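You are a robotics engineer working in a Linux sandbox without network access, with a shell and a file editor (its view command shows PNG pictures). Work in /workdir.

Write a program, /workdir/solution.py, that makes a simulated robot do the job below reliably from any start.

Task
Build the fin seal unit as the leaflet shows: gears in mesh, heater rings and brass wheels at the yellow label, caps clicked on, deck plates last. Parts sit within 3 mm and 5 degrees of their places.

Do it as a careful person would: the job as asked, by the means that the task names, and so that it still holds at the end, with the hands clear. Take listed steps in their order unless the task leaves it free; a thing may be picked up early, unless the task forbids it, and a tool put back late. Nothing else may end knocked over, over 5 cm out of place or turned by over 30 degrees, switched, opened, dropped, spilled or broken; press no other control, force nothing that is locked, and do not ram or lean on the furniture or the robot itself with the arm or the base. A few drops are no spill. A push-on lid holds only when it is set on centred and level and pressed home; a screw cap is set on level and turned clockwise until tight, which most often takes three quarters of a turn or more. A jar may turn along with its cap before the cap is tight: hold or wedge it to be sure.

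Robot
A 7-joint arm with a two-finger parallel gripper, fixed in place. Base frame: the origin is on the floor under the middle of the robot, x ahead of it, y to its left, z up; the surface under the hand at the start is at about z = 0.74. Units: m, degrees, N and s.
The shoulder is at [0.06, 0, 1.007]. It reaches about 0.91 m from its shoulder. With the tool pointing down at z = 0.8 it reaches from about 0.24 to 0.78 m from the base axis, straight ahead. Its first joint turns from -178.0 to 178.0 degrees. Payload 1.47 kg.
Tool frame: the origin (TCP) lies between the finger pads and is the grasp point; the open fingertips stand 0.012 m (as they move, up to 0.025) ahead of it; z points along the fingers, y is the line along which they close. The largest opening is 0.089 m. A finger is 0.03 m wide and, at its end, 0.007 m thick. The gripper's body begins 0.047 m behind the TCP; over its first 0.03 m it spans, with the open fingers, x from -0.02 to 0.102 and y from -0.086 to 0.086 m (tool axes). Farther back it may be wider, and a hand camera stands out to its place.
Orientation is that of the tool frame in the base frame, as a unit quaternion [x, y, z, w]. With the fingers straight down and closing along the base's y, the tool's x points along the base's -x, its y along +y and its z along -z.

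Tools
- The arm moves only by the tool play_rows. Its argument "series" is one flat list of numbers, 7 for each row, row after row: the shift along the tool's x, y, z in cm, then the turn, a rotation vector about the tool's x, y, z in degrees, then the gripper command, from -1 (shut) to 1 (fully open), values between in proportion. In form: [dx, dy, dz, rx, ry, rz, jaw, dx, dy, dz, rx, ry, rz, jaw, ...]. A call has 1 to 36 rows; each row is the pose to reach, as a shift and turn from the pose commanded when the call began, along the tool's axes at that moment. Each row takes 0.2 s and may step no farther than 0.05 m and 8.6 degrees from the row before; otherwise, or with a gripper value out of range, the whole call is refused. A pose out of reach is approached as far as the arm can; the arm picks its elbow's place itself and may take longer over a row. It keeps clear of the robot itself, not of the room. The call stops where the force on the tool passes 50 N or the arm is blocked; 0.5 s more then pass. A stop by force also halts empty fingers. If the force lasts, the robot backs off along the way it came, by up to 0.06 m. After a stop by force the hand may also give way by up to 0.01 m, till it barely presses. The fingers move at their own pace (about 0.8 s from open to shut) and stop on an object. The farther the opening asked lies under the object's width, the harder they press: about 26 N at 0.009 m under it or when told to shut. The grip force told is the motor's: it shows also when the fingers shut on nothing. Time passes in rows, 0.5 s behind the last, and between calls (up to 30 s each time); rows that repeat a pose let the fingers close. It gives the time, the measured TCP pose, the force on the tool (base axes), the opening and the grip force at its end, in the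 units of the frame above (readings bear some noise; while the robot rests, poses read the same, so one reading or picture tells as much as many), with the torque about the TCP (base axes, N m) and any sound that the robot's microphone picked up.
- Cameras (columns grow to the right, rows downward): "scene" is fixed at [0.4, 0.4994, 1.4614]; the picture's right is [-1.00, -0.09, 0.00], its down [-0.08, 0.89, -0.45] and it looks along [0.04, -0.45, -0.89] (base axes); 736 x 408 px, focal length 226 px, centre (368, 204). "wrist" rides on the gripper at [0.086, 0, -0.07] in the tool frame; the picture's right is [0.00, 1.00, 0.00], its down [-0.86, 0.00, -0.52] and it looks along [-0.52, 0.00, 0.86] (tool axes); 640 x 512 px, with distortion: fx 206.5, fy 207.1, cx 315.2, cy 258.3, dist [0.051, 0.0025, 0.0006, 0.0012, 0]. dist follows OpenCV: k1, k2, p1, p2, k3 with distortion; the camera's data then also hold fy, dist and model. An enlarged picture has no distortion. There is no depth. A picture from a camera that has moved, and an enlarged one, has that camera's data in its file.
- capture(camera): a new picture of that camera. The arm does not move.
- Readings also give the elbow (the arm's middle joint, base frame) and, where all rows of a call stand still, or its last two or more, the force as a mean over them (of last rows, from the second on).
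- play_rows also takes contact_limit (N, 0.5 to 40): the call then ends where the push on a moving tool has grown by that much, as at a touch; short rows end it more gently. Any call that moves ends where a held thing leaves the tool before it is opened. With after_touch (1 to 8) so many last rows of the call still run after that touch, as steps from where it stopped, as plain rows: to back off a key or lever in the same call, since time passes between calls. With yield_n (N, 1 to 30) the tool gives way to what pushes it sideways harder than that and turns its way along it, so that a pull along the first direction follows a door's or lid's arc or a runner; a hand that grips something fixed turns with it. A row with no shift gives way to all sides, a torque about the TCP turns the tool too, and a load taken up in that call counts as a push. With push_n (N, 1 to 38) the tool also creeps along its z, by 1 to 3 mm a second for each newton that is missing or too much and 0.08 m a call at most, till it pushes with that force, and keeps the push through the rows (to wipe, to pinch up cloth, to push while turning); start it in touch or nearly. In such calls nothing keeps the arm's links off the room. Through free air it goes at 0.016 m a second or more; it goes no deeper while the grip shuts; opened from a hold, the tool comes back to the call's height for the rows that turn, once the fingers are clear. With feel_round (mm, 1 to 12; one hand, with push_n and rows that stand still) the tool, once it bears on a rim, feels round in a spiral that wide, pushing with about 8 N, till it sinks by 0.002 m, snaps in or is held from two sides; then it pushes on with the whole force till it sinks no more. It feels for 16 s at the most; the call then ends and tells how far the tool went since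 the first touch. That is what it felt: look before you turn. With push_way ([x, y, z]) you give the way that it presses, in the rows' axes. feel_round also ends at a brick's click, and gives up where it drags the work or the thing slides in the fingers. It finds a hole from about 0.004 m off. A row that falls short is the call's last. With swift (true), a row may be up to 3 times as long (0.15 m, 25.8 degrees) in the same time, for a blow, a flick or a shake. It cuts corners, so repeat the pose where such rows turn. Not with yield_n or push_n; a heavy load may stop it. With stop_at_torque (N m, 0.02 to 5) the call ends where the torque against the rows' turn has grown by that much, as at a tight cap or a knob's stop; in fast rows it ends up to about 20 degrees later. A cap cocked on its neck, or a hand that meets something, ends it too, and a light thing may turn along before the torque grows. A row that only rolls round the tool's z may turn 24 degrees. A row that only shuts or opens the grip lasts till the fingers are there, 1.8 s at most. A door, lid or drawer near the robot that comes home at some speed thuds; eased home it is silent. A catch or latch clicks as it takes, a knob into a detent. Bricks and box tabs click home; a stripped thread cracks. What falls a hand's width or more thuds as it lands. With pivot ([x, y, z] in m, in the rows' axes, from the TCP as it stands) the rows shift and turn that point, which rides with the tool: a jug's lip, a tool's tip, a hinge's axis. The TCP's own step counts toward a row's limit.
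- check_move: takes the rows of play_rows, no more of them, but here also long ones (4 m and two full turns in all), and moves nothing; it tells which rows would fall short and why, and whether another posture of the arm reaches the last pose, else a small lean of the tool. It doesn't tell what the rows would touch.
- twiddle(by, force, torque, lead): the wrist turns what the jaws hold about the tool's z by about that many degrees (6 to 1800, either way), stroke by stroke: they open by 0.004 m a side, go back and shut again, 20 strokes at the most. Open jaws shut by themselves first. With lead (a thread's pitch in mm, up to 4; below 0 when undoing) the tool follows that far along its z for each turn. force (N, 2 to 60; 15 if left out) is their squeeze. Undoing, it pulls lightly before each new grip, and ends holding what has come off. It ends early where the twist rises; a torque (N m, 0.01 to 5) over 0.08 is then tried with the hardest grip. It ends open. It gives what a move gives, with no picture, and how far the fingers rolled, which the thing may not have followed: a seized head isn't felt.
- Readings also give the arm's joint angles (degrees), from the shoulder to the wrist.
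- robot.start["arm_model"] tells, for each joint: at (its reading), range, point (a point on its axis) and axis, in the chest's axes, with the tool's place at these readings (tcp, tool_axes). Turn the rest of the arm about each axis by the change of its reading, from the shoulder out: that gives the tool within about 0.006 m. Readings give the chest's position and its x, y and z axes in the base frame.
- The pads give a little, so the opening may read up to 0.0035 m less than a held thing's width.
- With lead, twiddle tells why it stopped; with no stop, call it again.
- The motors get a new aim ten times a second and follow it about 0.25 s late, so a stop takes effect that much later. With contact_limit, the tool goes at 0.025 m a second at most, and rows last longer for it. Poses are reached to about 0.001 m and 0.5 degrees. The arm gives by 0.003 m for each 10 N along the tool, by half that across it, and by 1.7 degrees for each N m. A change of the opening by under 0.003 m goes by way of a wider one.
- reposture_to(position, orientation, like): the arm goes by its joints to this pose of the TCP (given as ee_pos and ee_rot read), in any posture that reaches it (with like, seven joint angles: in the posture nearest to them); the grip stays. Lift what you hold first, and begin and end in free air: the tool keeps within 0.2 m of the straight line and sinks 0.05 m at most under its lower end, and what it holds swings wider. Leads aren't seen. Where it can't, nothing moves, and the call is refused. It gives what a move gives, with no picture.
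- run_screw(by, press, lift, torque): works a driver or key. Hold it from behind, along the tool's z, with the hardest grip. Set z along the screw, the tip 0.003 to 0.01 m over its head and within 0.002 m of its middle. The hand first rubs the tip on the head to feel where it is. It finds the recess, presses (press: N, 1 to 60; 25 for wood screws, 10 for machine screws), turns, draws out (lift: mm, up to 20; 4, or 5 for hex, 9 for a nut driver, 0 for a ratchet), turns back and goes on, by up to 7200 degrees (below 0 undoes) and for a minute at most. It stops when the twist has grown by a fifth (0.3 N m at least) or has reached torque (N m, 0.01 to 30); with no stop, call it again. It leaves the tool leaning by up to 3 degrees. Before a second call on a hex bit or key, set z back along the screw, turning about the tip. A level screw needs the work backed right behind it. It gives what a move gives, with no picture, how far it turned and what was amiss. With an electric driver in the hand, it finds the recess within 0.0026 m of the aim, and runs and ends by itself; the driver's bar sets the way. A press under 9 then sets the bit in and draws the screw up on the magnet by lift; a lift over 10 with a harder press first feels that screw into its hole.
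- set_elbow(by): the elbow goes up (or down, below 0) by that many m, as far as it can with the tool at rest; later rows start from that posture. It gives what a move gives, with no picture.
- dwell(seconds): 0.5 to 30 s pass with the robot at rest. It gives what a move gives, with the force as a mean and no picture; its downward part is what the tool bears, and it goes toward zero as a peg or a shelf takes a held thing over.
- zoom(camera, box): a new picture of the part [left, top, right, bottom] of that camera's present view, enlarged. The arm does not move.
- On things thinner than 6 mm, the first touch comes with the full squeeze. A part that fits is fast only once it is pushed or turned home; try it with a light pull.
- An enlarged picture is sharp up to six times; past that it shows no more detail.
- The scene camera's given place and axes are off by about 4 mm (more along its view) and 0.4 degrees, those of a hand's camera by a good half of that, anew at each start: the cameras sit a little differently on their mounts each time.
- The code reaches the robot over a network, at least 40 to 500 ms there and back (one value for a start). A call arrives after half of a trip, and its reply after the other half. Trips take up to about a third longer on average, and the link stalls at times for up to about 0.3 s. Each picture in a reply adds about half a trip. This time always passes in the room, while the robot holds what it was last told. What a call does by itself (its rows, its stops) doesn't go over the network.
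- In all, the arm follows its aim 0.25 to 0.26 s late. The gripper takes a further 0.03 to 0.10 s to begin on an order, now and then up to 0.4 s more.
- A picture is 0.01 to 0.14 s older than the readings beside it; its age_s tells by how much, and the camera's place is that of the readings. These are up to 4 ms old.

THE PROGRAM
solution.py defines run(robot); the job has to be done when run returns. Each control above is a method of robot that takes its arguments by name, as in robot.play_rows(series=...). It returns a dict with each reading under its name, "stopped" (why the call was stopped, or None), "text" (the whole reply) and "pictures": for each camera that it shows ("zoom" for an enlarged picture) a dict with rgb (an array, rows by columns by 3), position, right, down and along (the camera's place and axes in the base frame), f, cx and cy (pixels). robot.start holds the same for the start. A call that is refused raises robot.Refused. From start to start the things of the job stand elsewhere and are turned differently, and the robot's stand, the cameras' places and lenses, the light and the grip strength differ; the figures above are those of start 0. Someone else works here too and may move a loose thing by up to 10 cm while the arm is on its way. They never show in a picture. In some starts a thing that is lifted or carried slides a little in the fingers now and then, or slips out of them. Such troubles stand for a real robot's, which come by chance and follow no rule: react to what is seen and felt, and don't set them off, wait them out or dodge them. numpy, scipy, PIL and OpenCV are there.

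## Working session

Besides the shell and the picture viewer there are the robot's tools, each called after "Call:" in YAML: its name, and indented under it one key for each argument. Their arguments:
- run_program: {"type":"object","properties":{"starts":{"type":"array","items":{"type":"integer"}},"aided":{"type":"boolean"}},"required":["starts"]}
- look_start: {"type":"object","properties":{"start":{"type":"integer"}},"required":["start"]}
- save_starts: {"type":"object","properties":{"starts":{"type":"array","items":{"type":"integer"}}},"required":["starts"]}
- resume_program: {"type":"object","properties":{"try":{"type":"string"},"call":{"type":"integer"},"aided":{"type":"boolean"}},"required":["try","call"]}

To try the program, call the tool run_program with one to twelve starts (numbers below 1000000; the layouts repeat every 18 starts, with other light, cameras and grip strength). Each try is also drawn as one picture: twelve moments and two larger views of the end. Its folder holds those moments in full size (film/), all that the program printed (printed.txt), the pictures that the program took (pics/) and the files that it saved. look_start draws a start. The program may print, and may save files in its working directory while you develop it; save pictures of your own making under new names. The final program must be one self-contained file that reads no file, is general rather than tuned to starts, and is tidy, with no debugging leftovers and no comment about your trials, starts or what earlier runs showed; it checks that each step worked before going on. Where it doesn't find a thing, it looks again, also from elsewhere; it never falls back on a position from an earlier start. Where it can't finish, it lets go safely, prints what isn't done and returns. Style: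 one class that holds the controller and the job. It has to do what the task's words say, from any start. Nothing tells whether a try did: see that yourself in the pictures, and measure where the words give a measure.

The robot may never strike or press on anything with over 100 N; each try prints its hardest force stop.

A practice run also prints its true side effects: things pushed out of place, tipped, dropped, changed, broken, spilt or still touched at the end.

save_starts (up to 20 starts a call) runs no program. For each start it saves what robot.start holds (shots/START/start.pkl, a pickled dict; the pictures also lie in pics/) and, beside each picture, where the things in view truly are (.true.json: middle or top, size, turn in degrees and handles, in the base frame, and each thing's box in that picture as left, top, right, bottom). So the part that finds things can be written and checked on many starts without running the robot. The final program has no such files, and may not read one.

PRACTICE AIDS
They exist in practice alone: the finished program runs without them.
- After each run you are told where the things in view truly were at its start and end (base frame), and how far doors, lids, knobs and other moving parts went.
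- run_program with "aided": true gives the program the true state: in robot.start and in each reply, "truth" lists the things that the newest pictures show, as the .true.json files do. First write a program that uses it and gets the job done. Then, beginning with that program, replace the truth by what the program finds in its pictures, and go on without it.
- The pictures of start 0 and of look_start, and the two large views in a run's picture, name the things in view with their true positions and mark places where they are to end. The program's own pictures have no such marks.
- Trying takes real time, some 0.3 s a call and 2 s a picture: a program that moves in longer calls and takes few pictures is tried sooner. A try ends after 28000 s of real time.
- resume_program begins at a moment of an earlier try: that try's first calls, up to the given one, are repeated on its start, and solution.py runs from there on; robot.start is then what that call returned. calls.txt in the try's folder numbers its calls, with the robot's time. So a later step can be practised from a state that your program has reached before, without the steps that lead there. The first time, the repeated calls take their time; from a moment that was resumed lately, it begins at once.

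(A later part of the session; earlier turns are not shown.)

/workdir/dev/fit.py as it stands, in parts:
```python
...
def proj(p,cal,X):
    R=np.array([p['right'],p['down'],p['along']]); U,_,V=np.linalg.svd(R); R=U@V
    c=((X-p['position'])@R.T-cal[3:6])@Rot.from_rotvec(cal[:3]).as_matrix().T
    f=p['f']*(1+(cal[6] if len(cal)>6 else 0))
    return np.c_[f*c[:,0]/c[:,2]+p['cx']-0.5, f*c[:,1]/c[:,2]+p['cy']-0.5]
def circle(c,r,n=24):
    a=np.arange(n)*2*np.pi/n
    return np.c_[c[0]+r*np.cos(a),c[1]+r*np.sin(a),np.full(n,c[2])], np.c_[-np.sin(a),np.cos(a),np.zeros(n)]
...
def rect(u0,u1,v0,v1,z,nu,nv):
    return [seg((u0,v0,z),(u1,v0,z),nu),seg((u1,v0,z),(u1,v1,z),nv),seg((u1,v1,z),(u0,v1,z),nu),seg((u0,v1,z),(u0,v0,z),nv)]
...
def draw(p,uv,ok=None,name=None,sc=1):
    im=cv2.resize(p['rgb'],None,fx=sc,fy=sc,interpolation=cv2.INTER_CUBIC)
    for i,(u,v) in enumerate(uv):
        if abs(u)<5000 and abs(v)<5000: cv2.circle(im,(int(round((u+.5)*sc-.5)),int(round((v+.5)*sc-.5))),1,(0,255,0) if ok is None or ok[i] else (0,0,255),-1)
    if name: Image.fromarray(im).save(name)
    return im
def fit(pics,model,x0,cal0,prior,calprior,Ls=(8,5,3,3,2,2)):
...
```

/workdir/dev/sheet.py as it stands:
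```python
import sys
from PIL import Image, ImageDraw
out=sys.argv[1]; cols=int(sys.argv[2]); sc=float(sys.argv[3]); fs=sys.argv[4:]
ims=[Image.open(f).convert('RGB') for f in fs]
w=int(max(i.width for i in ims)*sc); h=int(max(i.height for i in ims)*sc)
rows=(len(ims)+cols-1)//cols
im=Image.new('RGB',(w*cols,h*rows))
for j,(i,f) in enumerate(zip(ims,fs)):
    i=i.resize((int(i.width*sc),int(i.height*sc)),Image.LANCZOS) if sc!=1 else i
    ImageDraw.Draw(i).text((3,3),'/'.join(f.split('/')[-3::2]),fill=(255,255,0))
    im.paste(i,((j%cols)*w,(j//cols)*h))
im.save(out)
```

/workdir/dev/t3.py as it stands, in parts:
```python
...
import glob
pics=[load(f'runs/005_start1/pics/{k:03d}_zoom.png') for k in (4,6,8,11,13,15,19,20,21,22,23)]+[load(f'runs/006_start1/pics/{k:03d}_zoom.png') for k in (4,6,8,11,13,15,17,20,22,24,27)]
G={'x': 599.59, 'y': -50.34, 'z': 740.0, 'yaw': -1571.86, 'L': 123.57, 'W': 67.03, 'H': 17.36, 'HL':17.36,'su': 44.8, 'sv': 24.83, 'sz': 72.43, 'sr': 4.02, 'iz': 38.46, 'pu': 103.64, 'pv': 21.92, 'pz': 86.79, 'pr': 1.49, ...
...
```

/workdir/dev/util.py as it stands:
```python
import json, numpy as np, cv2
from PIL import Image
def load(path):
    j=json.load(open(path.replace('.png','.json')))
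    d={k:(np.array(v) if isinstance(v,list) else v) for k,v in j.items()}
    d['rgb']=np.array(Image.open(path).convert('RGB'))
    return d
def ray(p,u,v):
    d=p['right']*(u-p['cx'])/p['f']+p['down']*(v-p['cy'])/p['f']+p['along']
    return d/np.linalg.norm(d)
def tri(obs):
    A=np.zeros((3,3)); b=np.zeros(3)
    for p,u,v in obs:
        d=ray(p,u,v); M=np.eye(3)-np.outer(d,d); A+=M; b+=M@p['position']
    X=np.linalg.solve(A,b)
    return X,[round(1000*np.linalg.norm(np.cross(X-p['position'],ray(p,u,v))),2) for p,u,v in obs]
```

Call:
run_program:
  starts: [27,28,29,30,31,32,33,34,35]
  aided: true

```text
start 27: the program ran to its end; ended at 18 s after 10 calls; force stops 0; side effects: none; picture: runs/009_start27/film.png
truly, at the start (base frame, m): fin seal base middle [0.729, -0.055, 0.783], turned -98.0 degrees; steel gear middle [0.542, 0.146, 0.749], turned 179.0 degrees; plain spacer middle [0.478, 0.352, 0.747], turned 166.0 degrees; green pulling wheel middle [0.483, -0.253, 0.746], turned -129.0 degrees; steel gear middle [0.515, 0.265, 0.749], turned -96.0 degrees; plain spacer middle [0.498, 0.205, 0.747], turned -50.0 degrees; green pulling wheel middle [0.606, -0.277, 0.746], turned -159.0 degrees; steel gear middle [0.644, 0.144, 0.749], turned 59.0 degrees; heater ring middle [0.514, -0.505, 0.747], turned 89.0 degrees; brass sealing wheel middle [0.485, -0.361, 0.746], turned 75.0 degrees; steel gear middle [0.641, 0.251, 0.749], turned -131.0 degrees; heater ring middle [0.664, -0.551, 0.747], turned -155.0 degrees; brass sealing wheel middle [0.608, -0.384, 0.746], turned -144.0 degrees; nylon idler gear middle [0.792, 0.164, 0.749], turned 81.0 degrees; deck plate middle [0.483, -0.042, 0.75], turned -83.0 degrees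; deck plate middle [0.579, -0.086, 0.75], turned -92.0 degrees
truly, at the end (base frame, m): fin seal base middle [0.729, -0.055, 0.783], turned -98.0 degrees; steel gear middle [0.542, 0.146, 0.749], turned 179.0 degrees; plain spacer middle [0.478, 0.352, 0.747], turned 166.0 degrees; green pulling wheel middle [0.483, -0.253, 0.746], turned -129.0 degrees; steel gear middle [0.515, 0.265, 0.749], turned -96.0 degrees; plain spacer middle [0.498, 0.205, 0.747], turned -50.0 degrees; green pulling wheel middle [0.606, -0.277, 0.746], turned -159.0 degrees; steel gear middle [0.644, 0.144, 0.749], turned 59.0 degrees; heater ring middle [0.514, -0.505, 0.747], turned 89.0 degrees; brass sealing wheel middle [0.485, -0.361, 0.746], turned 75.0 degrees; steel gear middle [0.641, 0.251, 0.749], turned -131.0 degrees; heater ring middle [0.664, -0.551, 0.747], turned -155.0 degrees; brass sealing wheel middle [0.608, -0.384, 0.746], turned -144.0 degrees; nylon idler gear middle [0.792, 0.164, 0.749], turned 81.0 degrees; deck plate middle [0.483, -0.042, 0.75], turned -83.0 degrees; deck plate middle [0.579, -0.086, 0.75], turned -92.0 degrees

start 28: the program ran to its end; ended at 14 s after 10 calls; force stops 0; side effects: none; picture: runs/009_start28/film.png
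truly, at the start (base frame, m): fin seal base middle [0.639, -0.012, 0.783], turned 82.0 degrees; steel gear middle [0.416, 0.196, 0.749], turned 106.0 degrees; plain spacer middle [0.386, 0.274, 0.747], turned 20.0 degrees; green pulling wheel middle [0.406, -0.271, 0.746], turned -47.0 degrees; steel gear middle [0.462, 0.408, 0.749], turned -105.0 degrees; plain spacer middle [0.501, 0.245, 0.747], turned -143.0 degrees; green pulling wheel middle [0.527, -0.197, 0.746], turned -79.0 degrees; steel gear middle [0.571, 0.194, 0.749], turned 66.0 degrees; heater ring middle [0.386, -0.422, 0.747], turned -122.0 degrees; brass sealing wheel middle [0.458, -0.357, 0.746], turned 72.0 degrees; steel gear middle [0.599, 0.35, 0.749], turned 30.0 degrees; heater ring middle [0.533, -0.398, 0.747], turned -73.0 degrees; brass sealing wheel middle [0.607, -0.358, 0.746], turned -22.0 degrees; nylon idler gear middle [0.648, 0.169, 0.749], turned 91.0 degrees; deck plate middle [0.383, -0.007, 0.75], turned -94.0 degrees; deck plate middle [0.49, -0.009, 0.75], turned -92.0 degrees
truly, at the end (base frame, m): fin seal base middle [0.639, -0.012, 0.783], turned 82.0 degrees; steel gear middle [0.416, 0.196, 0.749], turned 106.0 degrees; plain spacer middle [0.386, 0.274, 0.747], turned 20.0 degrees; green pulling wheel middle [0.406, -0.271, 0.746], turned -47.0 degrees; steel gear middle [0.462, 0.408, 0.749], turned -105.0 degrees; plain spacer middle [0.501, 0.245, 0.747], turned -143.0 degrees; steel gear middle [0.571, 0.194, 0.749], turned 66.0 degrees; heater ring middle [0.386, -0.422, 0.747], turned -122.0 degrees; brass sealing wheel middle [0.458, -0.357, 0.746], turned 72.0 degrees; steel gear middle [0.599, 0.35, 0.749], turned 30.0 degrees; nylon idler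 gear middle [0.648, 0.169, 0.749], turned 91.0 degrees; deck plate middle [0.383, -0.007, 0.75], turned -94.0 degrees; deck plate middle [0.49, -0.009, 0.75], turned -92.0 degrees; shaft cap middle [0.715, 0.308, 0.747], turned 91.0 degrees; shaft cap middle [0.767, 0.361, 0.747], turned 108.0 degrees; shaft cap middle [0.705, -0.256, 0.747], turned 139.0 degrees

start 29: the program ran to its end; ended at 14 s after 10 calls; force stops 0; side effects: none; picture: runs/009_start29/film.png
truly, at the start (base frame, m): fin seal base middle [0.622, -0.109, 0.783], turned -92.0 degrees; steel gear middle [0.382, 0.099, 0.749], turned -29.0 degrees; plain spacer middle [0.422, 0.239, 0.747], turned 28.0 degrees; green pulling wheel middle [0.461, -0.291, 0.746], turned -19.0 degrees; steel gear middle [0.335, 0.218, 0.749], turned -50.0 degrees; plain spacer middle [0.766, 0.226, 0.747], turned -6.0 degrees; green pulling wheel middle [0.53, -0.288, 0.746], turned -92.0 degrees; steel gear middle [0.558, 0.076, 0.749], turned -79.0 degrees; heater ring middle [0.421, -0.524, 0.747], turned -89.0 degrees; brass sealing wheel middle [0.375, -0.346, 0.746], turned -39.0 degrees; steel gear middle [0.557, 0.182, 0.749], turned -72.0 degrees; heater ring middle [0.549, -0.472, 0.747], turned 81.0 degrees; brass sealing wheel middle [0.466, -0.376, 0.746], turned 49.0 degrees; nylon idler gear middle [0.709, 0.147, 0.749], turned -155.0 degrees; deck plate middle [0.399, -0.114, 0.75], turned -91.0 degrees; deck plate middle [0.475, -0.081, 0.75], turned -88.0 degrees
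truly, at the end (base frame, m): fin seal base middle [0.622, -0.109, 0.783], turned -92.0 degrees; steel gear middle [0.382, 0.099, 0.749], turned -29.0 degrees; plain spacer middle [0.422, 0.239, 0.747], turned 28.0 degrees; green pulling wheel middle [0.461, -0.291, 0.746], turned -19.0 degrees; steel gear middle [0.335, 0.218, 0.749], turned -50.0 degrees; plain spacer middle [0.766, 0.226, 0.747], turned -6.0 degrees; green pulling wheel middle [0.53, -0.288, 0.746], turned -92.0 degrees; steel gear middle [0.558, 0.076, 0.749], turned -79.0 degrees; heater ring middle [0.421, -0.524, 0.747], turned -89.0 degrees; brass sealing wheel middle [0.375, -0.346, 0.746], turned -39.0 degrees; steel gear middle [0.557, 0.182, 0.749], turned -72.0 degrees; heater ring middle [0.549, -0.472, 0.747], turned 81.0 degrees; brass sealing wheel middle [0.466, -0.376, 0.746], turned 49.0 degrees; nylon idler gear middle [0.709, 0.147, 0.749], turned -155.0 degrees; deck plate middle [0.399, -0.114, 0.75], turned -91.0 degrees; deck plate middle [0.475, -0.081, 0.75], turned -88.0 degrees

start 30: the program ran to its end; ended at 16 s after 10 calls; force stops 0; side effects: none; picture: runs/009_start30/film.png
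truly, at the start (base frame, m): fin seal base middle [0.699, -0.207, 0.783], turned 88.0 degrees; steel gear middle [0.464, 0.052, 0.749], turned -38.0 degrees; plain spacer middle [0.69, 0.171, 0.747], turned -162.0 degrees; green pulling wheel middle [0.433, -0.337, 0.746], turned -16.0 degrees; steel gear middle [0.462, 0.207, 0.749], turned 108.0 degrees; plain spacer middle [0.51, 0.314, 0.747], turned 116.0 degrees; green pulling wheel middle [0.58, -0.35, 0.746], turned -90.0 degrees; steel gear middle [0.693, -0.014, 0.749], turned -157.0 degrees; heater ring middle [0.522, -0.61, 0.747], turned 143.0 degrees; brass sealing wheel middle [0.503, -0.471, 0.746], turned -157.0 degrees; steel gear middle [0.581, 0.09, 0.749], turned -92.0 degrees; heater ring middle [0.573, -0.419, 0.747], turned 73.0 degrees; brass sealing wheel middle [0.507, -0.332, 0.746], turned -82.0 degrees; nylon idler gear middle [0.653, 0.111, 0.749], turned -103.0 degrees; deck plate middle [0.427, -0.148, 0.75], turned -88.0 degrees; deck plate middle [0.54, -0.157, 0.75], turned -97.0 degrees
truly, at the end (base frame, m): fin seal base middle [0.699, -0.207, 0.783], turned 88.0 degrees; steel gear middle [0.464, 0.052, 0.749], turned -38.0 degrees; plain spacer middle [0.69, 0.171, 0.747], turned -162.0 degrees; green pulling wheel middle [0.433, -0.337, 0.746], turned -16.0 degrees; steel gear middle [0.462, 0.207, 0.749], turned 108.0 degrees; plain spacer middle [0.51, 0.314, 0.747], turned 116.0 degrees; green pulling wheel middle [0.58, -0.35, 0.746], turned -90.0 degrees; steel gear middle [0.693, -0.014, 0.749], turned -157.0 degrees; heater ring middle [0.522, -0.61, 0.747], turned 143.0 degrees; brass sealing wheel middle [0.503, -0.471, 0.746], turned -157.0 degrees;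 steel gear middle [0.581, 0.09, 0.749], turned -92.0 degrees; heater ring middle [0.573, -0.419, 0.747], turned 73.0 degrees; brass sealing wheel middle [0.507, -0.332, 0.746], turned -82.0 degrees; nylon idler gear middle [0.653, 0.111, 0.749], turned -103.0 degrees; deck plate middle [0.427, -0.148, 0.75], turned -88.0 degrees; deck plate middle [0.54, -0.157, 0.75], turned -97.0 degrees

start 31: the program ran to its end; ended at 13 s after 10 calls; force stops 0; side effects: none; picture: runs/009_start31/film.png
truly, at the start (base frame, m): fin seal base middle [0.696, -0.074, 0.783], turned -94.0 degrees; steel gear middle [0.506, 0.173, 0.749], turned 46.0 degrees; plain spacer middle [0.69, 0.216, 0.747], turned 171.0 degrees; green pulling wheel middle [0.505, -0.226, 0.746], turned 109.0 degrees; steel gear middle [0.471, 0.301, 0.749], turned -105.0 degrees; plain spacer middle [0.572, 0.455, 0.747], turned -84.0 degrees; green pulling wheel middle [0.642, -0.282, 0.746], turned -107.0 degrees; steel gear middle [0.62, 0.172, 0.749], turned -93.0 degrees; heater ring middle [0.569, -0.53, 0.747], turned -38.0 degrees; brass sealing wheel middle [0.519, -0.413, 0.746], turned -127.0 degrees; steel gear middle [0.606, 0.299, 0.749], turned 146.0 degrees; heater ring middle [0.684, -0.444, 0.747], turned 162.0 degrees; brass sealing wheel middle [0.61, -0.369, 0.746], turned -68.0 degrees; nylon idler gear middle [0.677, 0.106, 0.749], turned -180.0 degrees; deck plate middle [0.491, -0.011, 0.75], turned -95.0 degrees; deck plate middle [0.576, -0.05, 0.75], turned -90.0 degrees
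truly, at the end (base frame, m): fin seal base middle [0.696, -0.074, 0.783], turned -94.0 degrees; steel gear middle [0.506, 0.173, 0.749], turned 46.0 degrees; plain spacer middle [0.69, 0.216, 0.747], turned 171.0 degrees; green pulling wheel middle [0.505, -0.226, 0.746], turned 109.0 degrees; steel gear middle [0.471, 0.301, 0.749], turned -105.0 degrees; plain spacer middle [0.572, 0.455, 0.747], turned -84.0 degrees; green pulling wheel middle [0.642, -0.282, 0.746], turned -107.0 degrees; steel gear middle [0.62, 0.172, 0.749], turned -93.0 degrees; heater ring middle [0.569, -0.53, 0.747], turned -38.0 degrees; brass sealing wheel middle [0.519, -0.413, 0.746], turned -127.0 degrees; steel gear middle [0.606, 0.299, 0.749], turned 146.0 degrees; heater ring middle [0.684, -0.444, 0.747], turned 162.0 degrees; brass sealing wheel middle [0.61, -0.369, 0.746], turned -68.0 degrees; nylon idler gear middle [0.677, 0.106, 0.749], turned -180.0 degrees; deck plate middle [0.491, -0.011, 0.75], turned -95.0 degrees; deck plate middle [0.576, -0.05, 0.75], turned -90.0 degrees

start 32: the program ran to its end; ended at 14 s after 10 calls; force stops 0; side effects: none; picture: runs/009_start32/film.png
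truly, at the start (base frame, m): fin seal base middle [0.591, -0.118, 0.783], turned -92.0 degrees; steel gear middle [0.394, 0.091, 0.749], turned -119.0 degrees; plain spacer middle [0.668, 0.197, 0.747], turned 116.0 degrees; green pulling wheel middle [0.444, -0.367, 0.746], turned -71.0 degrees; steel gear middle [0.41, 0.224, 0.749], turned -109.0 degrees; plain spacer middle [0.619, 0.053, 0.747], turned 39.0 degrees; green pulling wheel middle [0.525, -0.295, 0.746], turned -86.0 degrees; steel gear middle [0.513, 0.096, 0.749], turned -109.0 degrees; heater ring middle [0.428, -0.618, 0.747], turned 111.0 degrees; brass sealing wheel middle [0.413, -0.476, 0.746], turned 53.0 degrees; steel gear middle [0.503, 0.194, 0.749], turned -115.0 degrees; heater ring middle [0.57, -0.452, 0.747], turned 58.0 degrees; brass sealing wheel middle [0.541, -0.369, 0.746], turned -83.0 degrees; nylon idler gear middle [0.669, 0.131, 0.749], turned -70.0 degrees; deck plate middle [0.379, -0.162, 0.75], turned -87.0 degrees; deck plate middle [0.467, -0.122, 0.75], turned -89.0 degrees
truly, at the end (base frame, m): fin seal base middle [0.591, -0.118, 0.783], turned -92.0 degrees; steel gear middle [0.394, 0.091, 0.749], turned -119.0 degrees; plain spacer middle [0.668, 0.197, 0.747], turned 116.0 degrees; green pulling wheel middle [0.444, -0.367, 0.746], turned -71.0 degrees; steel gear middle [0.41, 0.224, 0.749], turned -109.0 degrees; plain spacer middle [0.619, 0.053, 0.747], turned 39.0 degrees; green pulling wheel middle [0.525, -0.295, 0.746], turned -86.0 degrees; steel gear middle [0.513, 0.096, 0.749], turned -109.0 degrees; heater ring middle [0.428, -0.618, 0.747], turned 111.0 degrees; brass sealing wheel middle [0.413, -0.476, 0.746], turned 53.0 degrees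; steel gear middle [0.503, 0.194, 0.749], turned -115.0 degrees; heater ring middle [0.57, -0.452, 0.747], turned 58.0 degrees; brass sealing wheel middle [0.541, -0.369, 0.746], turned -83.0 degrees; nylon idler gear middle [0.669, 0.131, 0.749], turned -70.0 degrees; deck plate middle [0.379, -0.162, 0.75], turned -87.0 degrees; deck plate middle [0.467, -0.122, 0.75], turned -89.0 degrees

start 33: the program ran to its end; ended at 16 s after 10 calls; force stops 0; side effects: none; picture: runs/009_start33/film.png
truly, at the start (base frame, m): fin seal base middle [0.613, -0.035, 0.783], turned -94.0 degrees; steel gear middle [0.419, 0.159, 0.749], turned -6.0 degrees; plain spacer middle [0.786, 0.305, 0.747], turned 60.0 degrees; green pulling wheel middle [0.493, -0.338, 0.746], turned 162.0 degrees; steel gear middle [0.411, 0.312, 0.749], turned -6.0 degrees; plain spacer middle [0.369, 0.239, 0.747], turned 36.0 degrees; green pulling wheel middle [0.579, -0.244, 0.746], turned -22.0 degrees; steel gear middle [0.517, 0.152, 0.749], turned -81.0 degrees; heater ring middle [0.575, -0.39, 0.747], turned -34.0 degrees; brass sealing wheel middle [0.402, -0.351, 0.746], turned -93.0 degrees; steel gear middle [0.549, 0.263, 0.749], turned 4.0 degrees; heater ring middle [0.698, -0.48, 0.747], turned 119.0 degrees; brass sealing wheel middle [0.654, -0.396, 0.746], turned -68.0 degrees; nylon idler gear middle [0.768, 0.123, 0.749], turned 24.0 degrees; deck plate middle [0.385, -0.015, 0.75], turned -94.0 degrees; deck plate middle [0.473, -0.066, 0.75], turned -91.0 degrees
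truly, at the end (base frame, m): fin seal base middle [0.613, -0.035, 0.783], turned -94.0 degrees; steel gear middle [0.419, 0.159, 0.749], turned -6.0 degrees; plain spacer middle [0.786, 0.305, 0.747], turned 60.0 degrees; green pulling wheel middle [0.493, -0.338, 0.746], turned 162.0 degrees; steel gear middle [0.411, 0.312, 0.749], turned -6.0 degrees; plain spacer middle [0.369, 0.239, 0.747], turned 36.0 degrees; green pulling wheel middle [0.579, -0.244, 0.746], turned -22.0 degrees; steel gear middle [0.517, 0.152, 0.749], turned -81.0 degrees; heater ring middle [0.575, -0.39, 0.747], turned -34.0 degrees; brass sealing wheel middle [0.402, -0.351, 0.746], turned -93.0 degrees; steel gear middle [0.549, 0.263, 0.749], turned 4.0 degrees; heater ring middle [0.698, -0.48, 0.747], turned 119.0 degrees; brass sealing wheel middle [0.654, -0.396, 0.746], turned -68.0 degrees; nylon idler gear middle [0.768, 0.123, 0.749], turned 24.0 degrees; deck plate middle [0.385, -0.015, 0.75], turned -94.0 degrees; deck plate middle [0.473, -0.066, 0.75], turned -91.0 degrees

start 34: the program ran to its end; ended at 13 s after 10 calls; force stops 0; side effects: none; picture: runs/009_start34/film.png
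truly, at the start (base frame, m): fin seal base middle [0.613, -0.138, 0.783], turned -86.0 degrees; steel gear middle [0.43, 0.042, 0.749], turned -103.0 degrees; plain spacer middle [0.729, 0.016, 0.747], turned -116.0 degrees; green pulling wheel middle [0.46, -0.309, 0.746], turned -105.0 degrees; steel gear middle [0.435, 0.154, 0.749], turned -80.0 degrees; plain spacer middle [0.702, 0.108, 0.747], turned 80.0 degrees; green pulling wheel middle [0.552, -0.392, 0.746], turned -170.0 degrees; steel gear middle [0.547, 0.05, 0.749], turned -61.0 degrees; heater ring middle [0.487, -0.509, 0.747], turned -139.0 degrees; brass sealing wheel middle [0.429, -0.398, 0.746], turned -6.0 degrees; steel gear middle [0.602, 0.147, 0.749], turned 159.0 degrees; heater ring middle [0.68, -0.586, 0.747], turned 170.0 degrees; brass sealing wheel middle [0.59, -0.473, 0.746], turned -148.0 degrees; nylon idler gear middle [0.641, 0.046, 0.749], turned 80.0 degrees; deck plate middle [0.392, -0.143, 0.75], turned -92.0 degrees; deck plate middle [0.482, -0.138, 0.75], turned -89.0 degrees
truly, at the end (base frame, m): fin seal base middle [0.613, -0.138, 0.783], turned -86.0 degrees; steel gear middle [0.43, 0.042, 0.749], turned -103.0 degrees; plain spacer middle [0.729, 0.016, 0.747], turned -116.0 degrees; green pulling wheel middle [0.46, -0.309, 0.746], turned -105.0 degrees; steel gear middle [0.435, 0.154, 0.749], turned -80.0 degrees; plain spacer middle [0.702, 0.108, 0.747], turned 80.0 degrees; green pulling wheel middle [0.552, -0.392, 0.746], turned -170.0 degrees; steel gear middle [0.547, 0.05, 0.749], turned -61.0 degrees; heater ring middle [0.487, -0.509, 0.747], turned -139.0 degrees; brass sealing wheel middle [0.429, -0.398, 0.746], turned -6.0 degrees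; steel gear middle [0.602, 0.147, 0.749], turned 159.0 degrees; heater ring middle [0.68, -0.586, 0.747], turned 170.0 degrees; brass sealing wheel middle [0.59, -0.473, 0.746], turned -148.0 degrees; nylon idler gear middle [0.641, 0.046, 0.749], turned 80.0 degrees; deck plate middle [0.392, -0.143, 0.75], turned -92.0 degrees; deck plate middle [0.482, -0.138, 0.75], turned -89.0 degrees

start 35: the program ran to its end; ended at 13 s after 10 calls; force stops 0; side effects: none; picture: runs/009_start35/film.png
truly, at the start (base frame, m): fin seal base middle [0.67, -0.164, 0.783], turned -94.0 degrees; steel gear middle [0.41, 0.114, 0.749], turned 147.0 degrees; plain spacer middle [0.647, 0.274, 0.747], turned -92.0 degrees; green pulling wheel middle [0.417, -0.253, 0.746], turned 90.0 degrees; steel gear middle [0.445, 0.244, 0.749], turned 6.0 degrees; plain spacer middle [0.375, 0.257, 0.747], turned 70.0 degrees; green pulling wheel middle [0.529, -0.284, 0.746], turned -23.0 degrees; steel gear middle [0.59, 0.057, 0.749], turned -103.0 degrees; heater ring middle [0.503, -0.514, 0.747], turned 20.0 degrees; brass sealing wheel middle [0.396, -0.41, 0.746], turned -29.0 degrees; steel gear middle [0.538, 0.198, 0.749], turned -120.0 degrees; heater ring middle [0.644, -0.544, 0.747], turned -155.0 degrees; brass sealing wheel middle [0.549, -0.385, 0.746], turned 46.0 degrees; nylon idler gear middle [0.71, 0.082, 0.749], turned -109.0 degrees; deck plate middle [0.379, -0.084, 0.75], turned -88.0 degrees; deck plate middle [0.508, -0.093, 0.75], turned -91.0 degrees
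truly, at the end (base frame, m): fin seal base middle [0.67, -0.164, 0.783], turned -94.0 degrees; steel gear middle [0.41, 0.114, 0.749], turned 147.0 degrees; plain spacer middle [0.647, 0.274, 0.747], turned -92.0 degrees; green pulling wheel middle [0.417, -0.253, 0.746], turned 90.0 degrees; steel gear middle [0.445, 0.244, 0.749], turned 6.0 degrees; plain spacer middle [0.375, 0.257, 0.747], turned 70.0 degrees; green pulling wheel middle [0.529, -0.284, 0.746], turned -23.0 degrees; steel gear middle [0.59, 0.057, 0.749], turned -103.0 degrees; heater ring middle [0.503, -0.514, 0.747], turned 20.0 degrees; brass sealing wheel middle [0.396, -0.41, 0.746], turned -29.0 degrees; steel gear middle [0.538, 0.198, 0.749], turned -120.0 degrees; heater ring middle [0.644, -0.544, 0.747], turned -155.0 degrees; brass sealing wheel middle [0.549, -0.385, 0.746], turned 46.0 degrees; nylon idler gear middle [0.71, 0.082, 0.749], turned -109.0 degrees; deck plate middle [0.379, -0.084, 0.75], turned -88.0 degrees; deck plate middle [0.508, -0.093, 0.75], turned -91.0 degrees
```

View /workdir/pics/a.png

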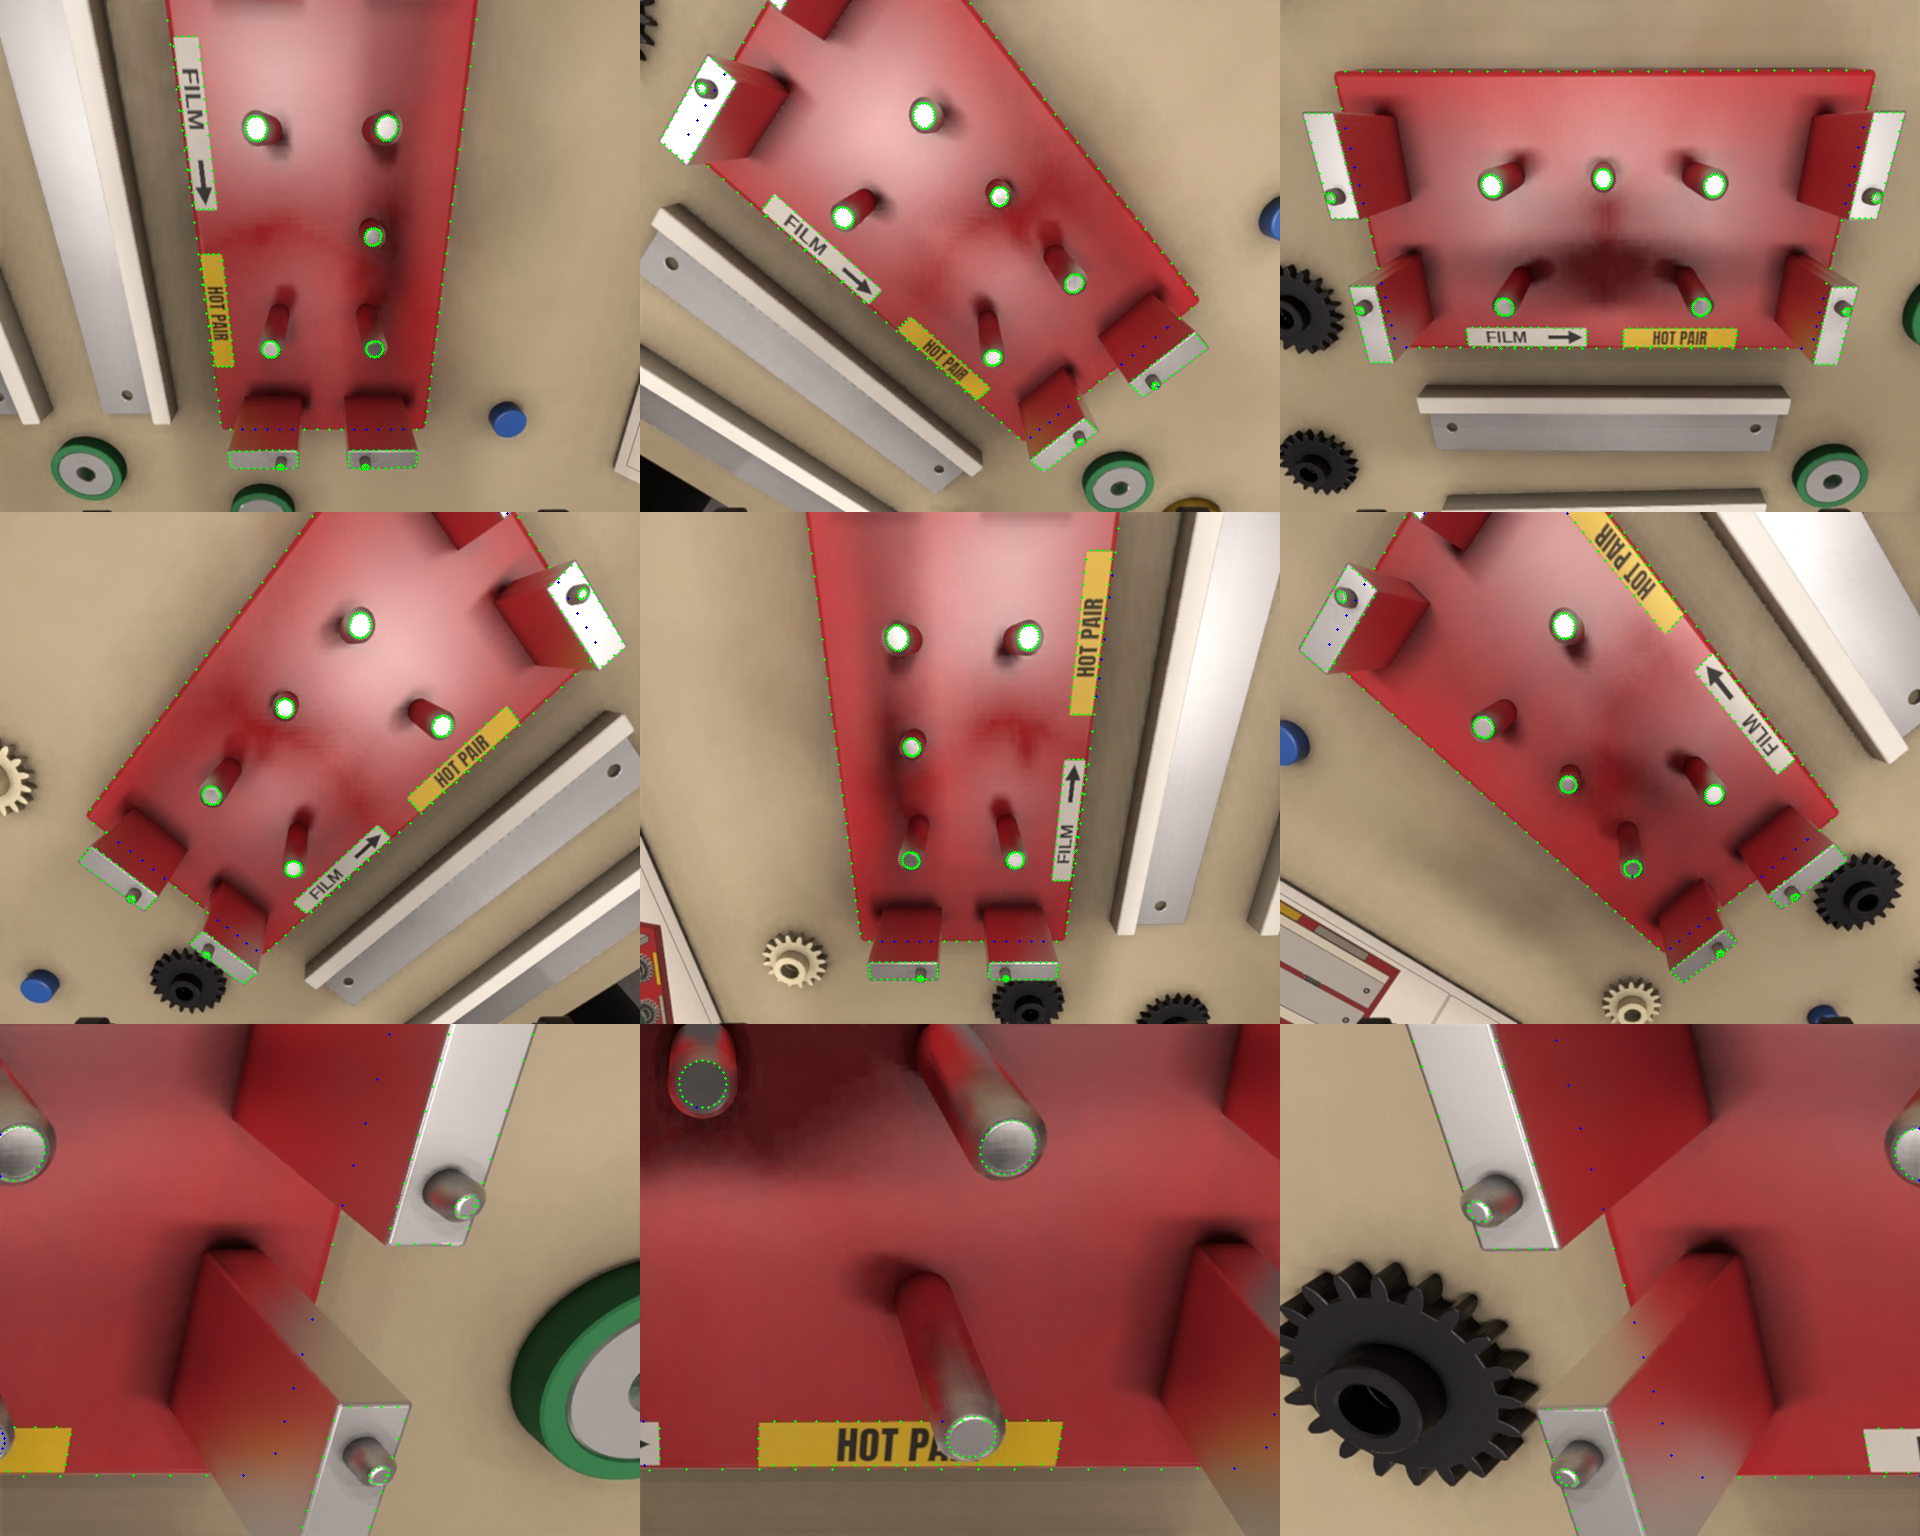

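```bash
cd /workdir; rm pics/*; python3 dev/sheet.py pics/a.png 3 0.85 runs/008_start20/pics/0*zoom.png $(ls runs/009_start34/pics/*zoom.png | head -1); cat > dev/t4.py <<'EOF'
from fit import *
# part dimensions from the close-ups of start 1
cal=np.r_[np.radians([0.019,0.384,-0.175]),0.00084,0.00033,0.00335]
def rectify(p,c,z,half=0.032,px=0.0002):
    n=int(2*half/px); g=(np.arange(n)-n/2+0.5)*px
    X=np.c_[np.tile(g,n)+c[0],np.repeat(-g,n)+c[1],np.full(n*n,z)]
    uv=proj(p,cal,X).astype(np.float32)
    return cv2.remap(p['rgb'],uv[:,0].reshape(n,n),uv[:,1].reshape(n,n),cv2.INTER_LINEAR)
dz=-0.0012
ims=[]
for k,c,z in ((29,(0.552,0.135),0.009),(36,(0.718,0.0965),0.009),(72,(0.387,-0.155),0.004),(79,(0.387,0.055),0.004)):
    p=load(f'runs/005_start1/pics/{k:03d}_zoom.png'); ims.append(rectify(p,c,0.74+z+dz,px=0.00016))
Image.fromarray(np.hstack(ims)).save('pics/b.png')
def pair(ks,c,circles):
    pics=[load(f'runs/005_start1/pics/{k:03d}_zoom.png') for k in ks]
    def model(x):
        P=[circle((x[0],x[1],x[3+2*i]+740+dz*1000),x[2+2*i],60) for i in range(len(circles))]
        return np.vstack([q[0] for q in P])/1000,np.vstack([q[1] for q in P])
    x0=np.r_[c,np.ravel(circles)]
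    _,x,_=fit(pics,model,x0,cal,np.full(len(x0),5.),np.full(6,1e-8),Ls=(8,5,3,2,1.5))
    print(ks,np.round(x,2))
pair((29,31),(552,135),[(11,19),(6.5,19)])
pair((36,38),(718,96.5),[(11,19),(6.5,19)])
pair((43,45),(558,366),[(11,14),(6.5,14)])
pair((50,53),(553,-255),[(24.5,13),(18.5,13),(6.5,13)])
pair((57,60),(567,-331),[(24.5,13),(6.5,13)])
pair((64,67),(448,-491),[(17.5,14),(6.5,14)])
def gear(ks,c,N,R):
    pics=[load(f'runs/005_start1/pics/{k:03d}_zoom.png') for k in ks]
    best=None
    def model(x):
        X=[];T=[]
        for i in range(N):
            a=x[2]/25+i*2*np.pi/N; er=np.array([np.cos(a),np.sin(a),0]); et=np.array([-np.sin(a),np.cos(a),0]); o=np.array([x[0],x[1],740+dz*1000+x[3]])
            for s in (-1,1):
                for r,w,sl in ((R-2,x[4],0),(R,x[5],-0.2),(R+1.3,x[6],-0.45)):
                    X.append(o+er*r+s*et*w); T.append(er+s*et*sl)
            X.append(o+er*x[7]); T.append(et)
            b=a+np.pi/N; X.append(o+x[8]*np.array([np.cos(b),np.sin(b),0])); T.append(np.array([-np.sin(b),np.cos(b),0]))
        return np.array(X)/1000,np.array(T)
    for ph in np.arange(0,1,0.25):
        x0=np.r_[c,ph*2*np.pi/N*25,9,1.7,1.4,0.9,R+2.3,R-3]
        _,x,M=fit(pics,model,x0,cal,np.array([3,3,3,2,.3,.3,.3,.5,.5]),np.full(6,1e-8),Ls=(6,4,3,2,1.5))
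        print(np.round(x,2),np.degrees(x[2]/25))
gear((29,31),(552,135),20,25); gear((36,38),(718,96.5),16,20)
pics=[load(f'runs/005_start1/pics/{k:03d}_zoom.png') for k in (72,74,79,81)]
keys='x y yaw L v0 v1 t r0 r1 rz hu hv hr RL'.split()
def model(x):
    g=dict(zip(keys,x)); P=rect(-g['L'],g['L'],g['v0'],g['v1'],g['t'],80,12)+rect(-g['RL'],g['RL'],g['r0'],g['r1'],g['rz'],80,6)+[circle((s*g['hu'],g['hv'],g['t']),g['hr']) for s in (-1,1)]
    R=Rot.from_euler('z',g['yaw']/1000).as_matrix()
    return (np.vstack([q[0] for q in P])@R.T+[g['x'],g['y'],740+dz*1000])/1000,np.vstack([q[1] for q in P])@R.T
_,x,M=fit(pics,model,np.array([387,-50,-88*17.453,118,-25,15,4,15,25,20,104,-5,4,118.]),cal,np.array([2,0.5,20,3,0.001,3,3,3,3,3,3,3,2,3]),np.full(6,1e-8),Ls=(10,8,5,3,2,1.5))
print(dict(zip(keys,np.round(x,2).tolist())))
X,_=model(x)
Image.fromarray(np.hstack([cv2.resize(draw(p,proj(p,cal,X),m[2]),None,fx=.65,fy=.65,interpolation=cv2.INTER_AREA) for p,m in zip(pics,M)])).save('pics/c.png')
EOF
python3 dev/t4.py | paste - - | cut -c1-260;  python3 dev/sheet.py pics/d.png 1 1 pics/b.png pics/c.png
```

```text
n 218 med 0.12973018937307657	(29, 31) [551.51 135.01  10.46  18.68   6.83  18.65]
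n 241 med 0.2335039802958838	(36, 38) [717.75  95.16  11.05  17.62   6.24  17.63]
n 251 med 0.20620262936607814	(43, 45) [558.35 365.58  10.43  14.25   6.8   14.3 ]
n 364 med 0.20964824993698722	(50, 53) [ 552.7  -255.11   24.44   13.42   18.35   14.      6.76   14.09]
n 229 med 0.20578853259032162	(57, 60) [ 567.23 -331.12   23.81   13.27    6.8    13.35]
n 251 med 0.07648517041732784	(64, 67) [ 447.91 -490.69   17.44   14.31    6.18   14.31]
n 234 med 0.3689152197700175	[551.47 135.02  -0.57   7.31   2.09   2.38   3.19  27.    22.  ] -1.305924768099452
n 320 med 0.3348030622904369	[551.43 134.98   3.36   7.25   1.55   1.5    1.01  27.13  21.63] 7.691594396486067
n 320 med 0.33516574913565333	[551.44 134.98   3.36   7.25   1.55   1.5    1.01  27.13  21.64] 7.693620025854448
n 104 med 0.3765396889047663	[551.68 134.78   5.36   9.36   1.78   0.93   0.86  27.71  21.67] 12.277908339375387
n 258 med 0.2067289779225645	[717.73  95.09   1.02   6.84   1.75   1.51   0.97  22.1   16.75] 2.3487206459694066
n 259 med 0.20987624473372143	[717.74  95.09   1.03   6.84   1.75   1.51   0.98  22.1   16.76] 2.3501655896788956
n 148 med 0.23028297453295715	[7.1773e+02 9.5100e+01 5.9300e+00 6.8600e+00 1.8000e+00 2.4400e+00
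 6.9000e-01 2.1650e+01 1.6680e+01] 13.586834020528906	n 202 med 0.2311448884190737
[717.74  95.1    5.93   6.86   1.8    2.44   3.29  21.65  16.67] 13.580505785075175	n 428 med 0.3531798605913366
{'x': 386.9, 'y': -50.34, 'yaw': -1537.13, 'L': 117.73, 'v0': -25.0, 'v1': 12.26, 't': 5.39, 'r0': 12.97, 'r1': 24.7, 'rz': 20.27, 'hu': 104.05, 'hv': -6.06, 'hr': 3.86, 'RL': 117.63}	
```

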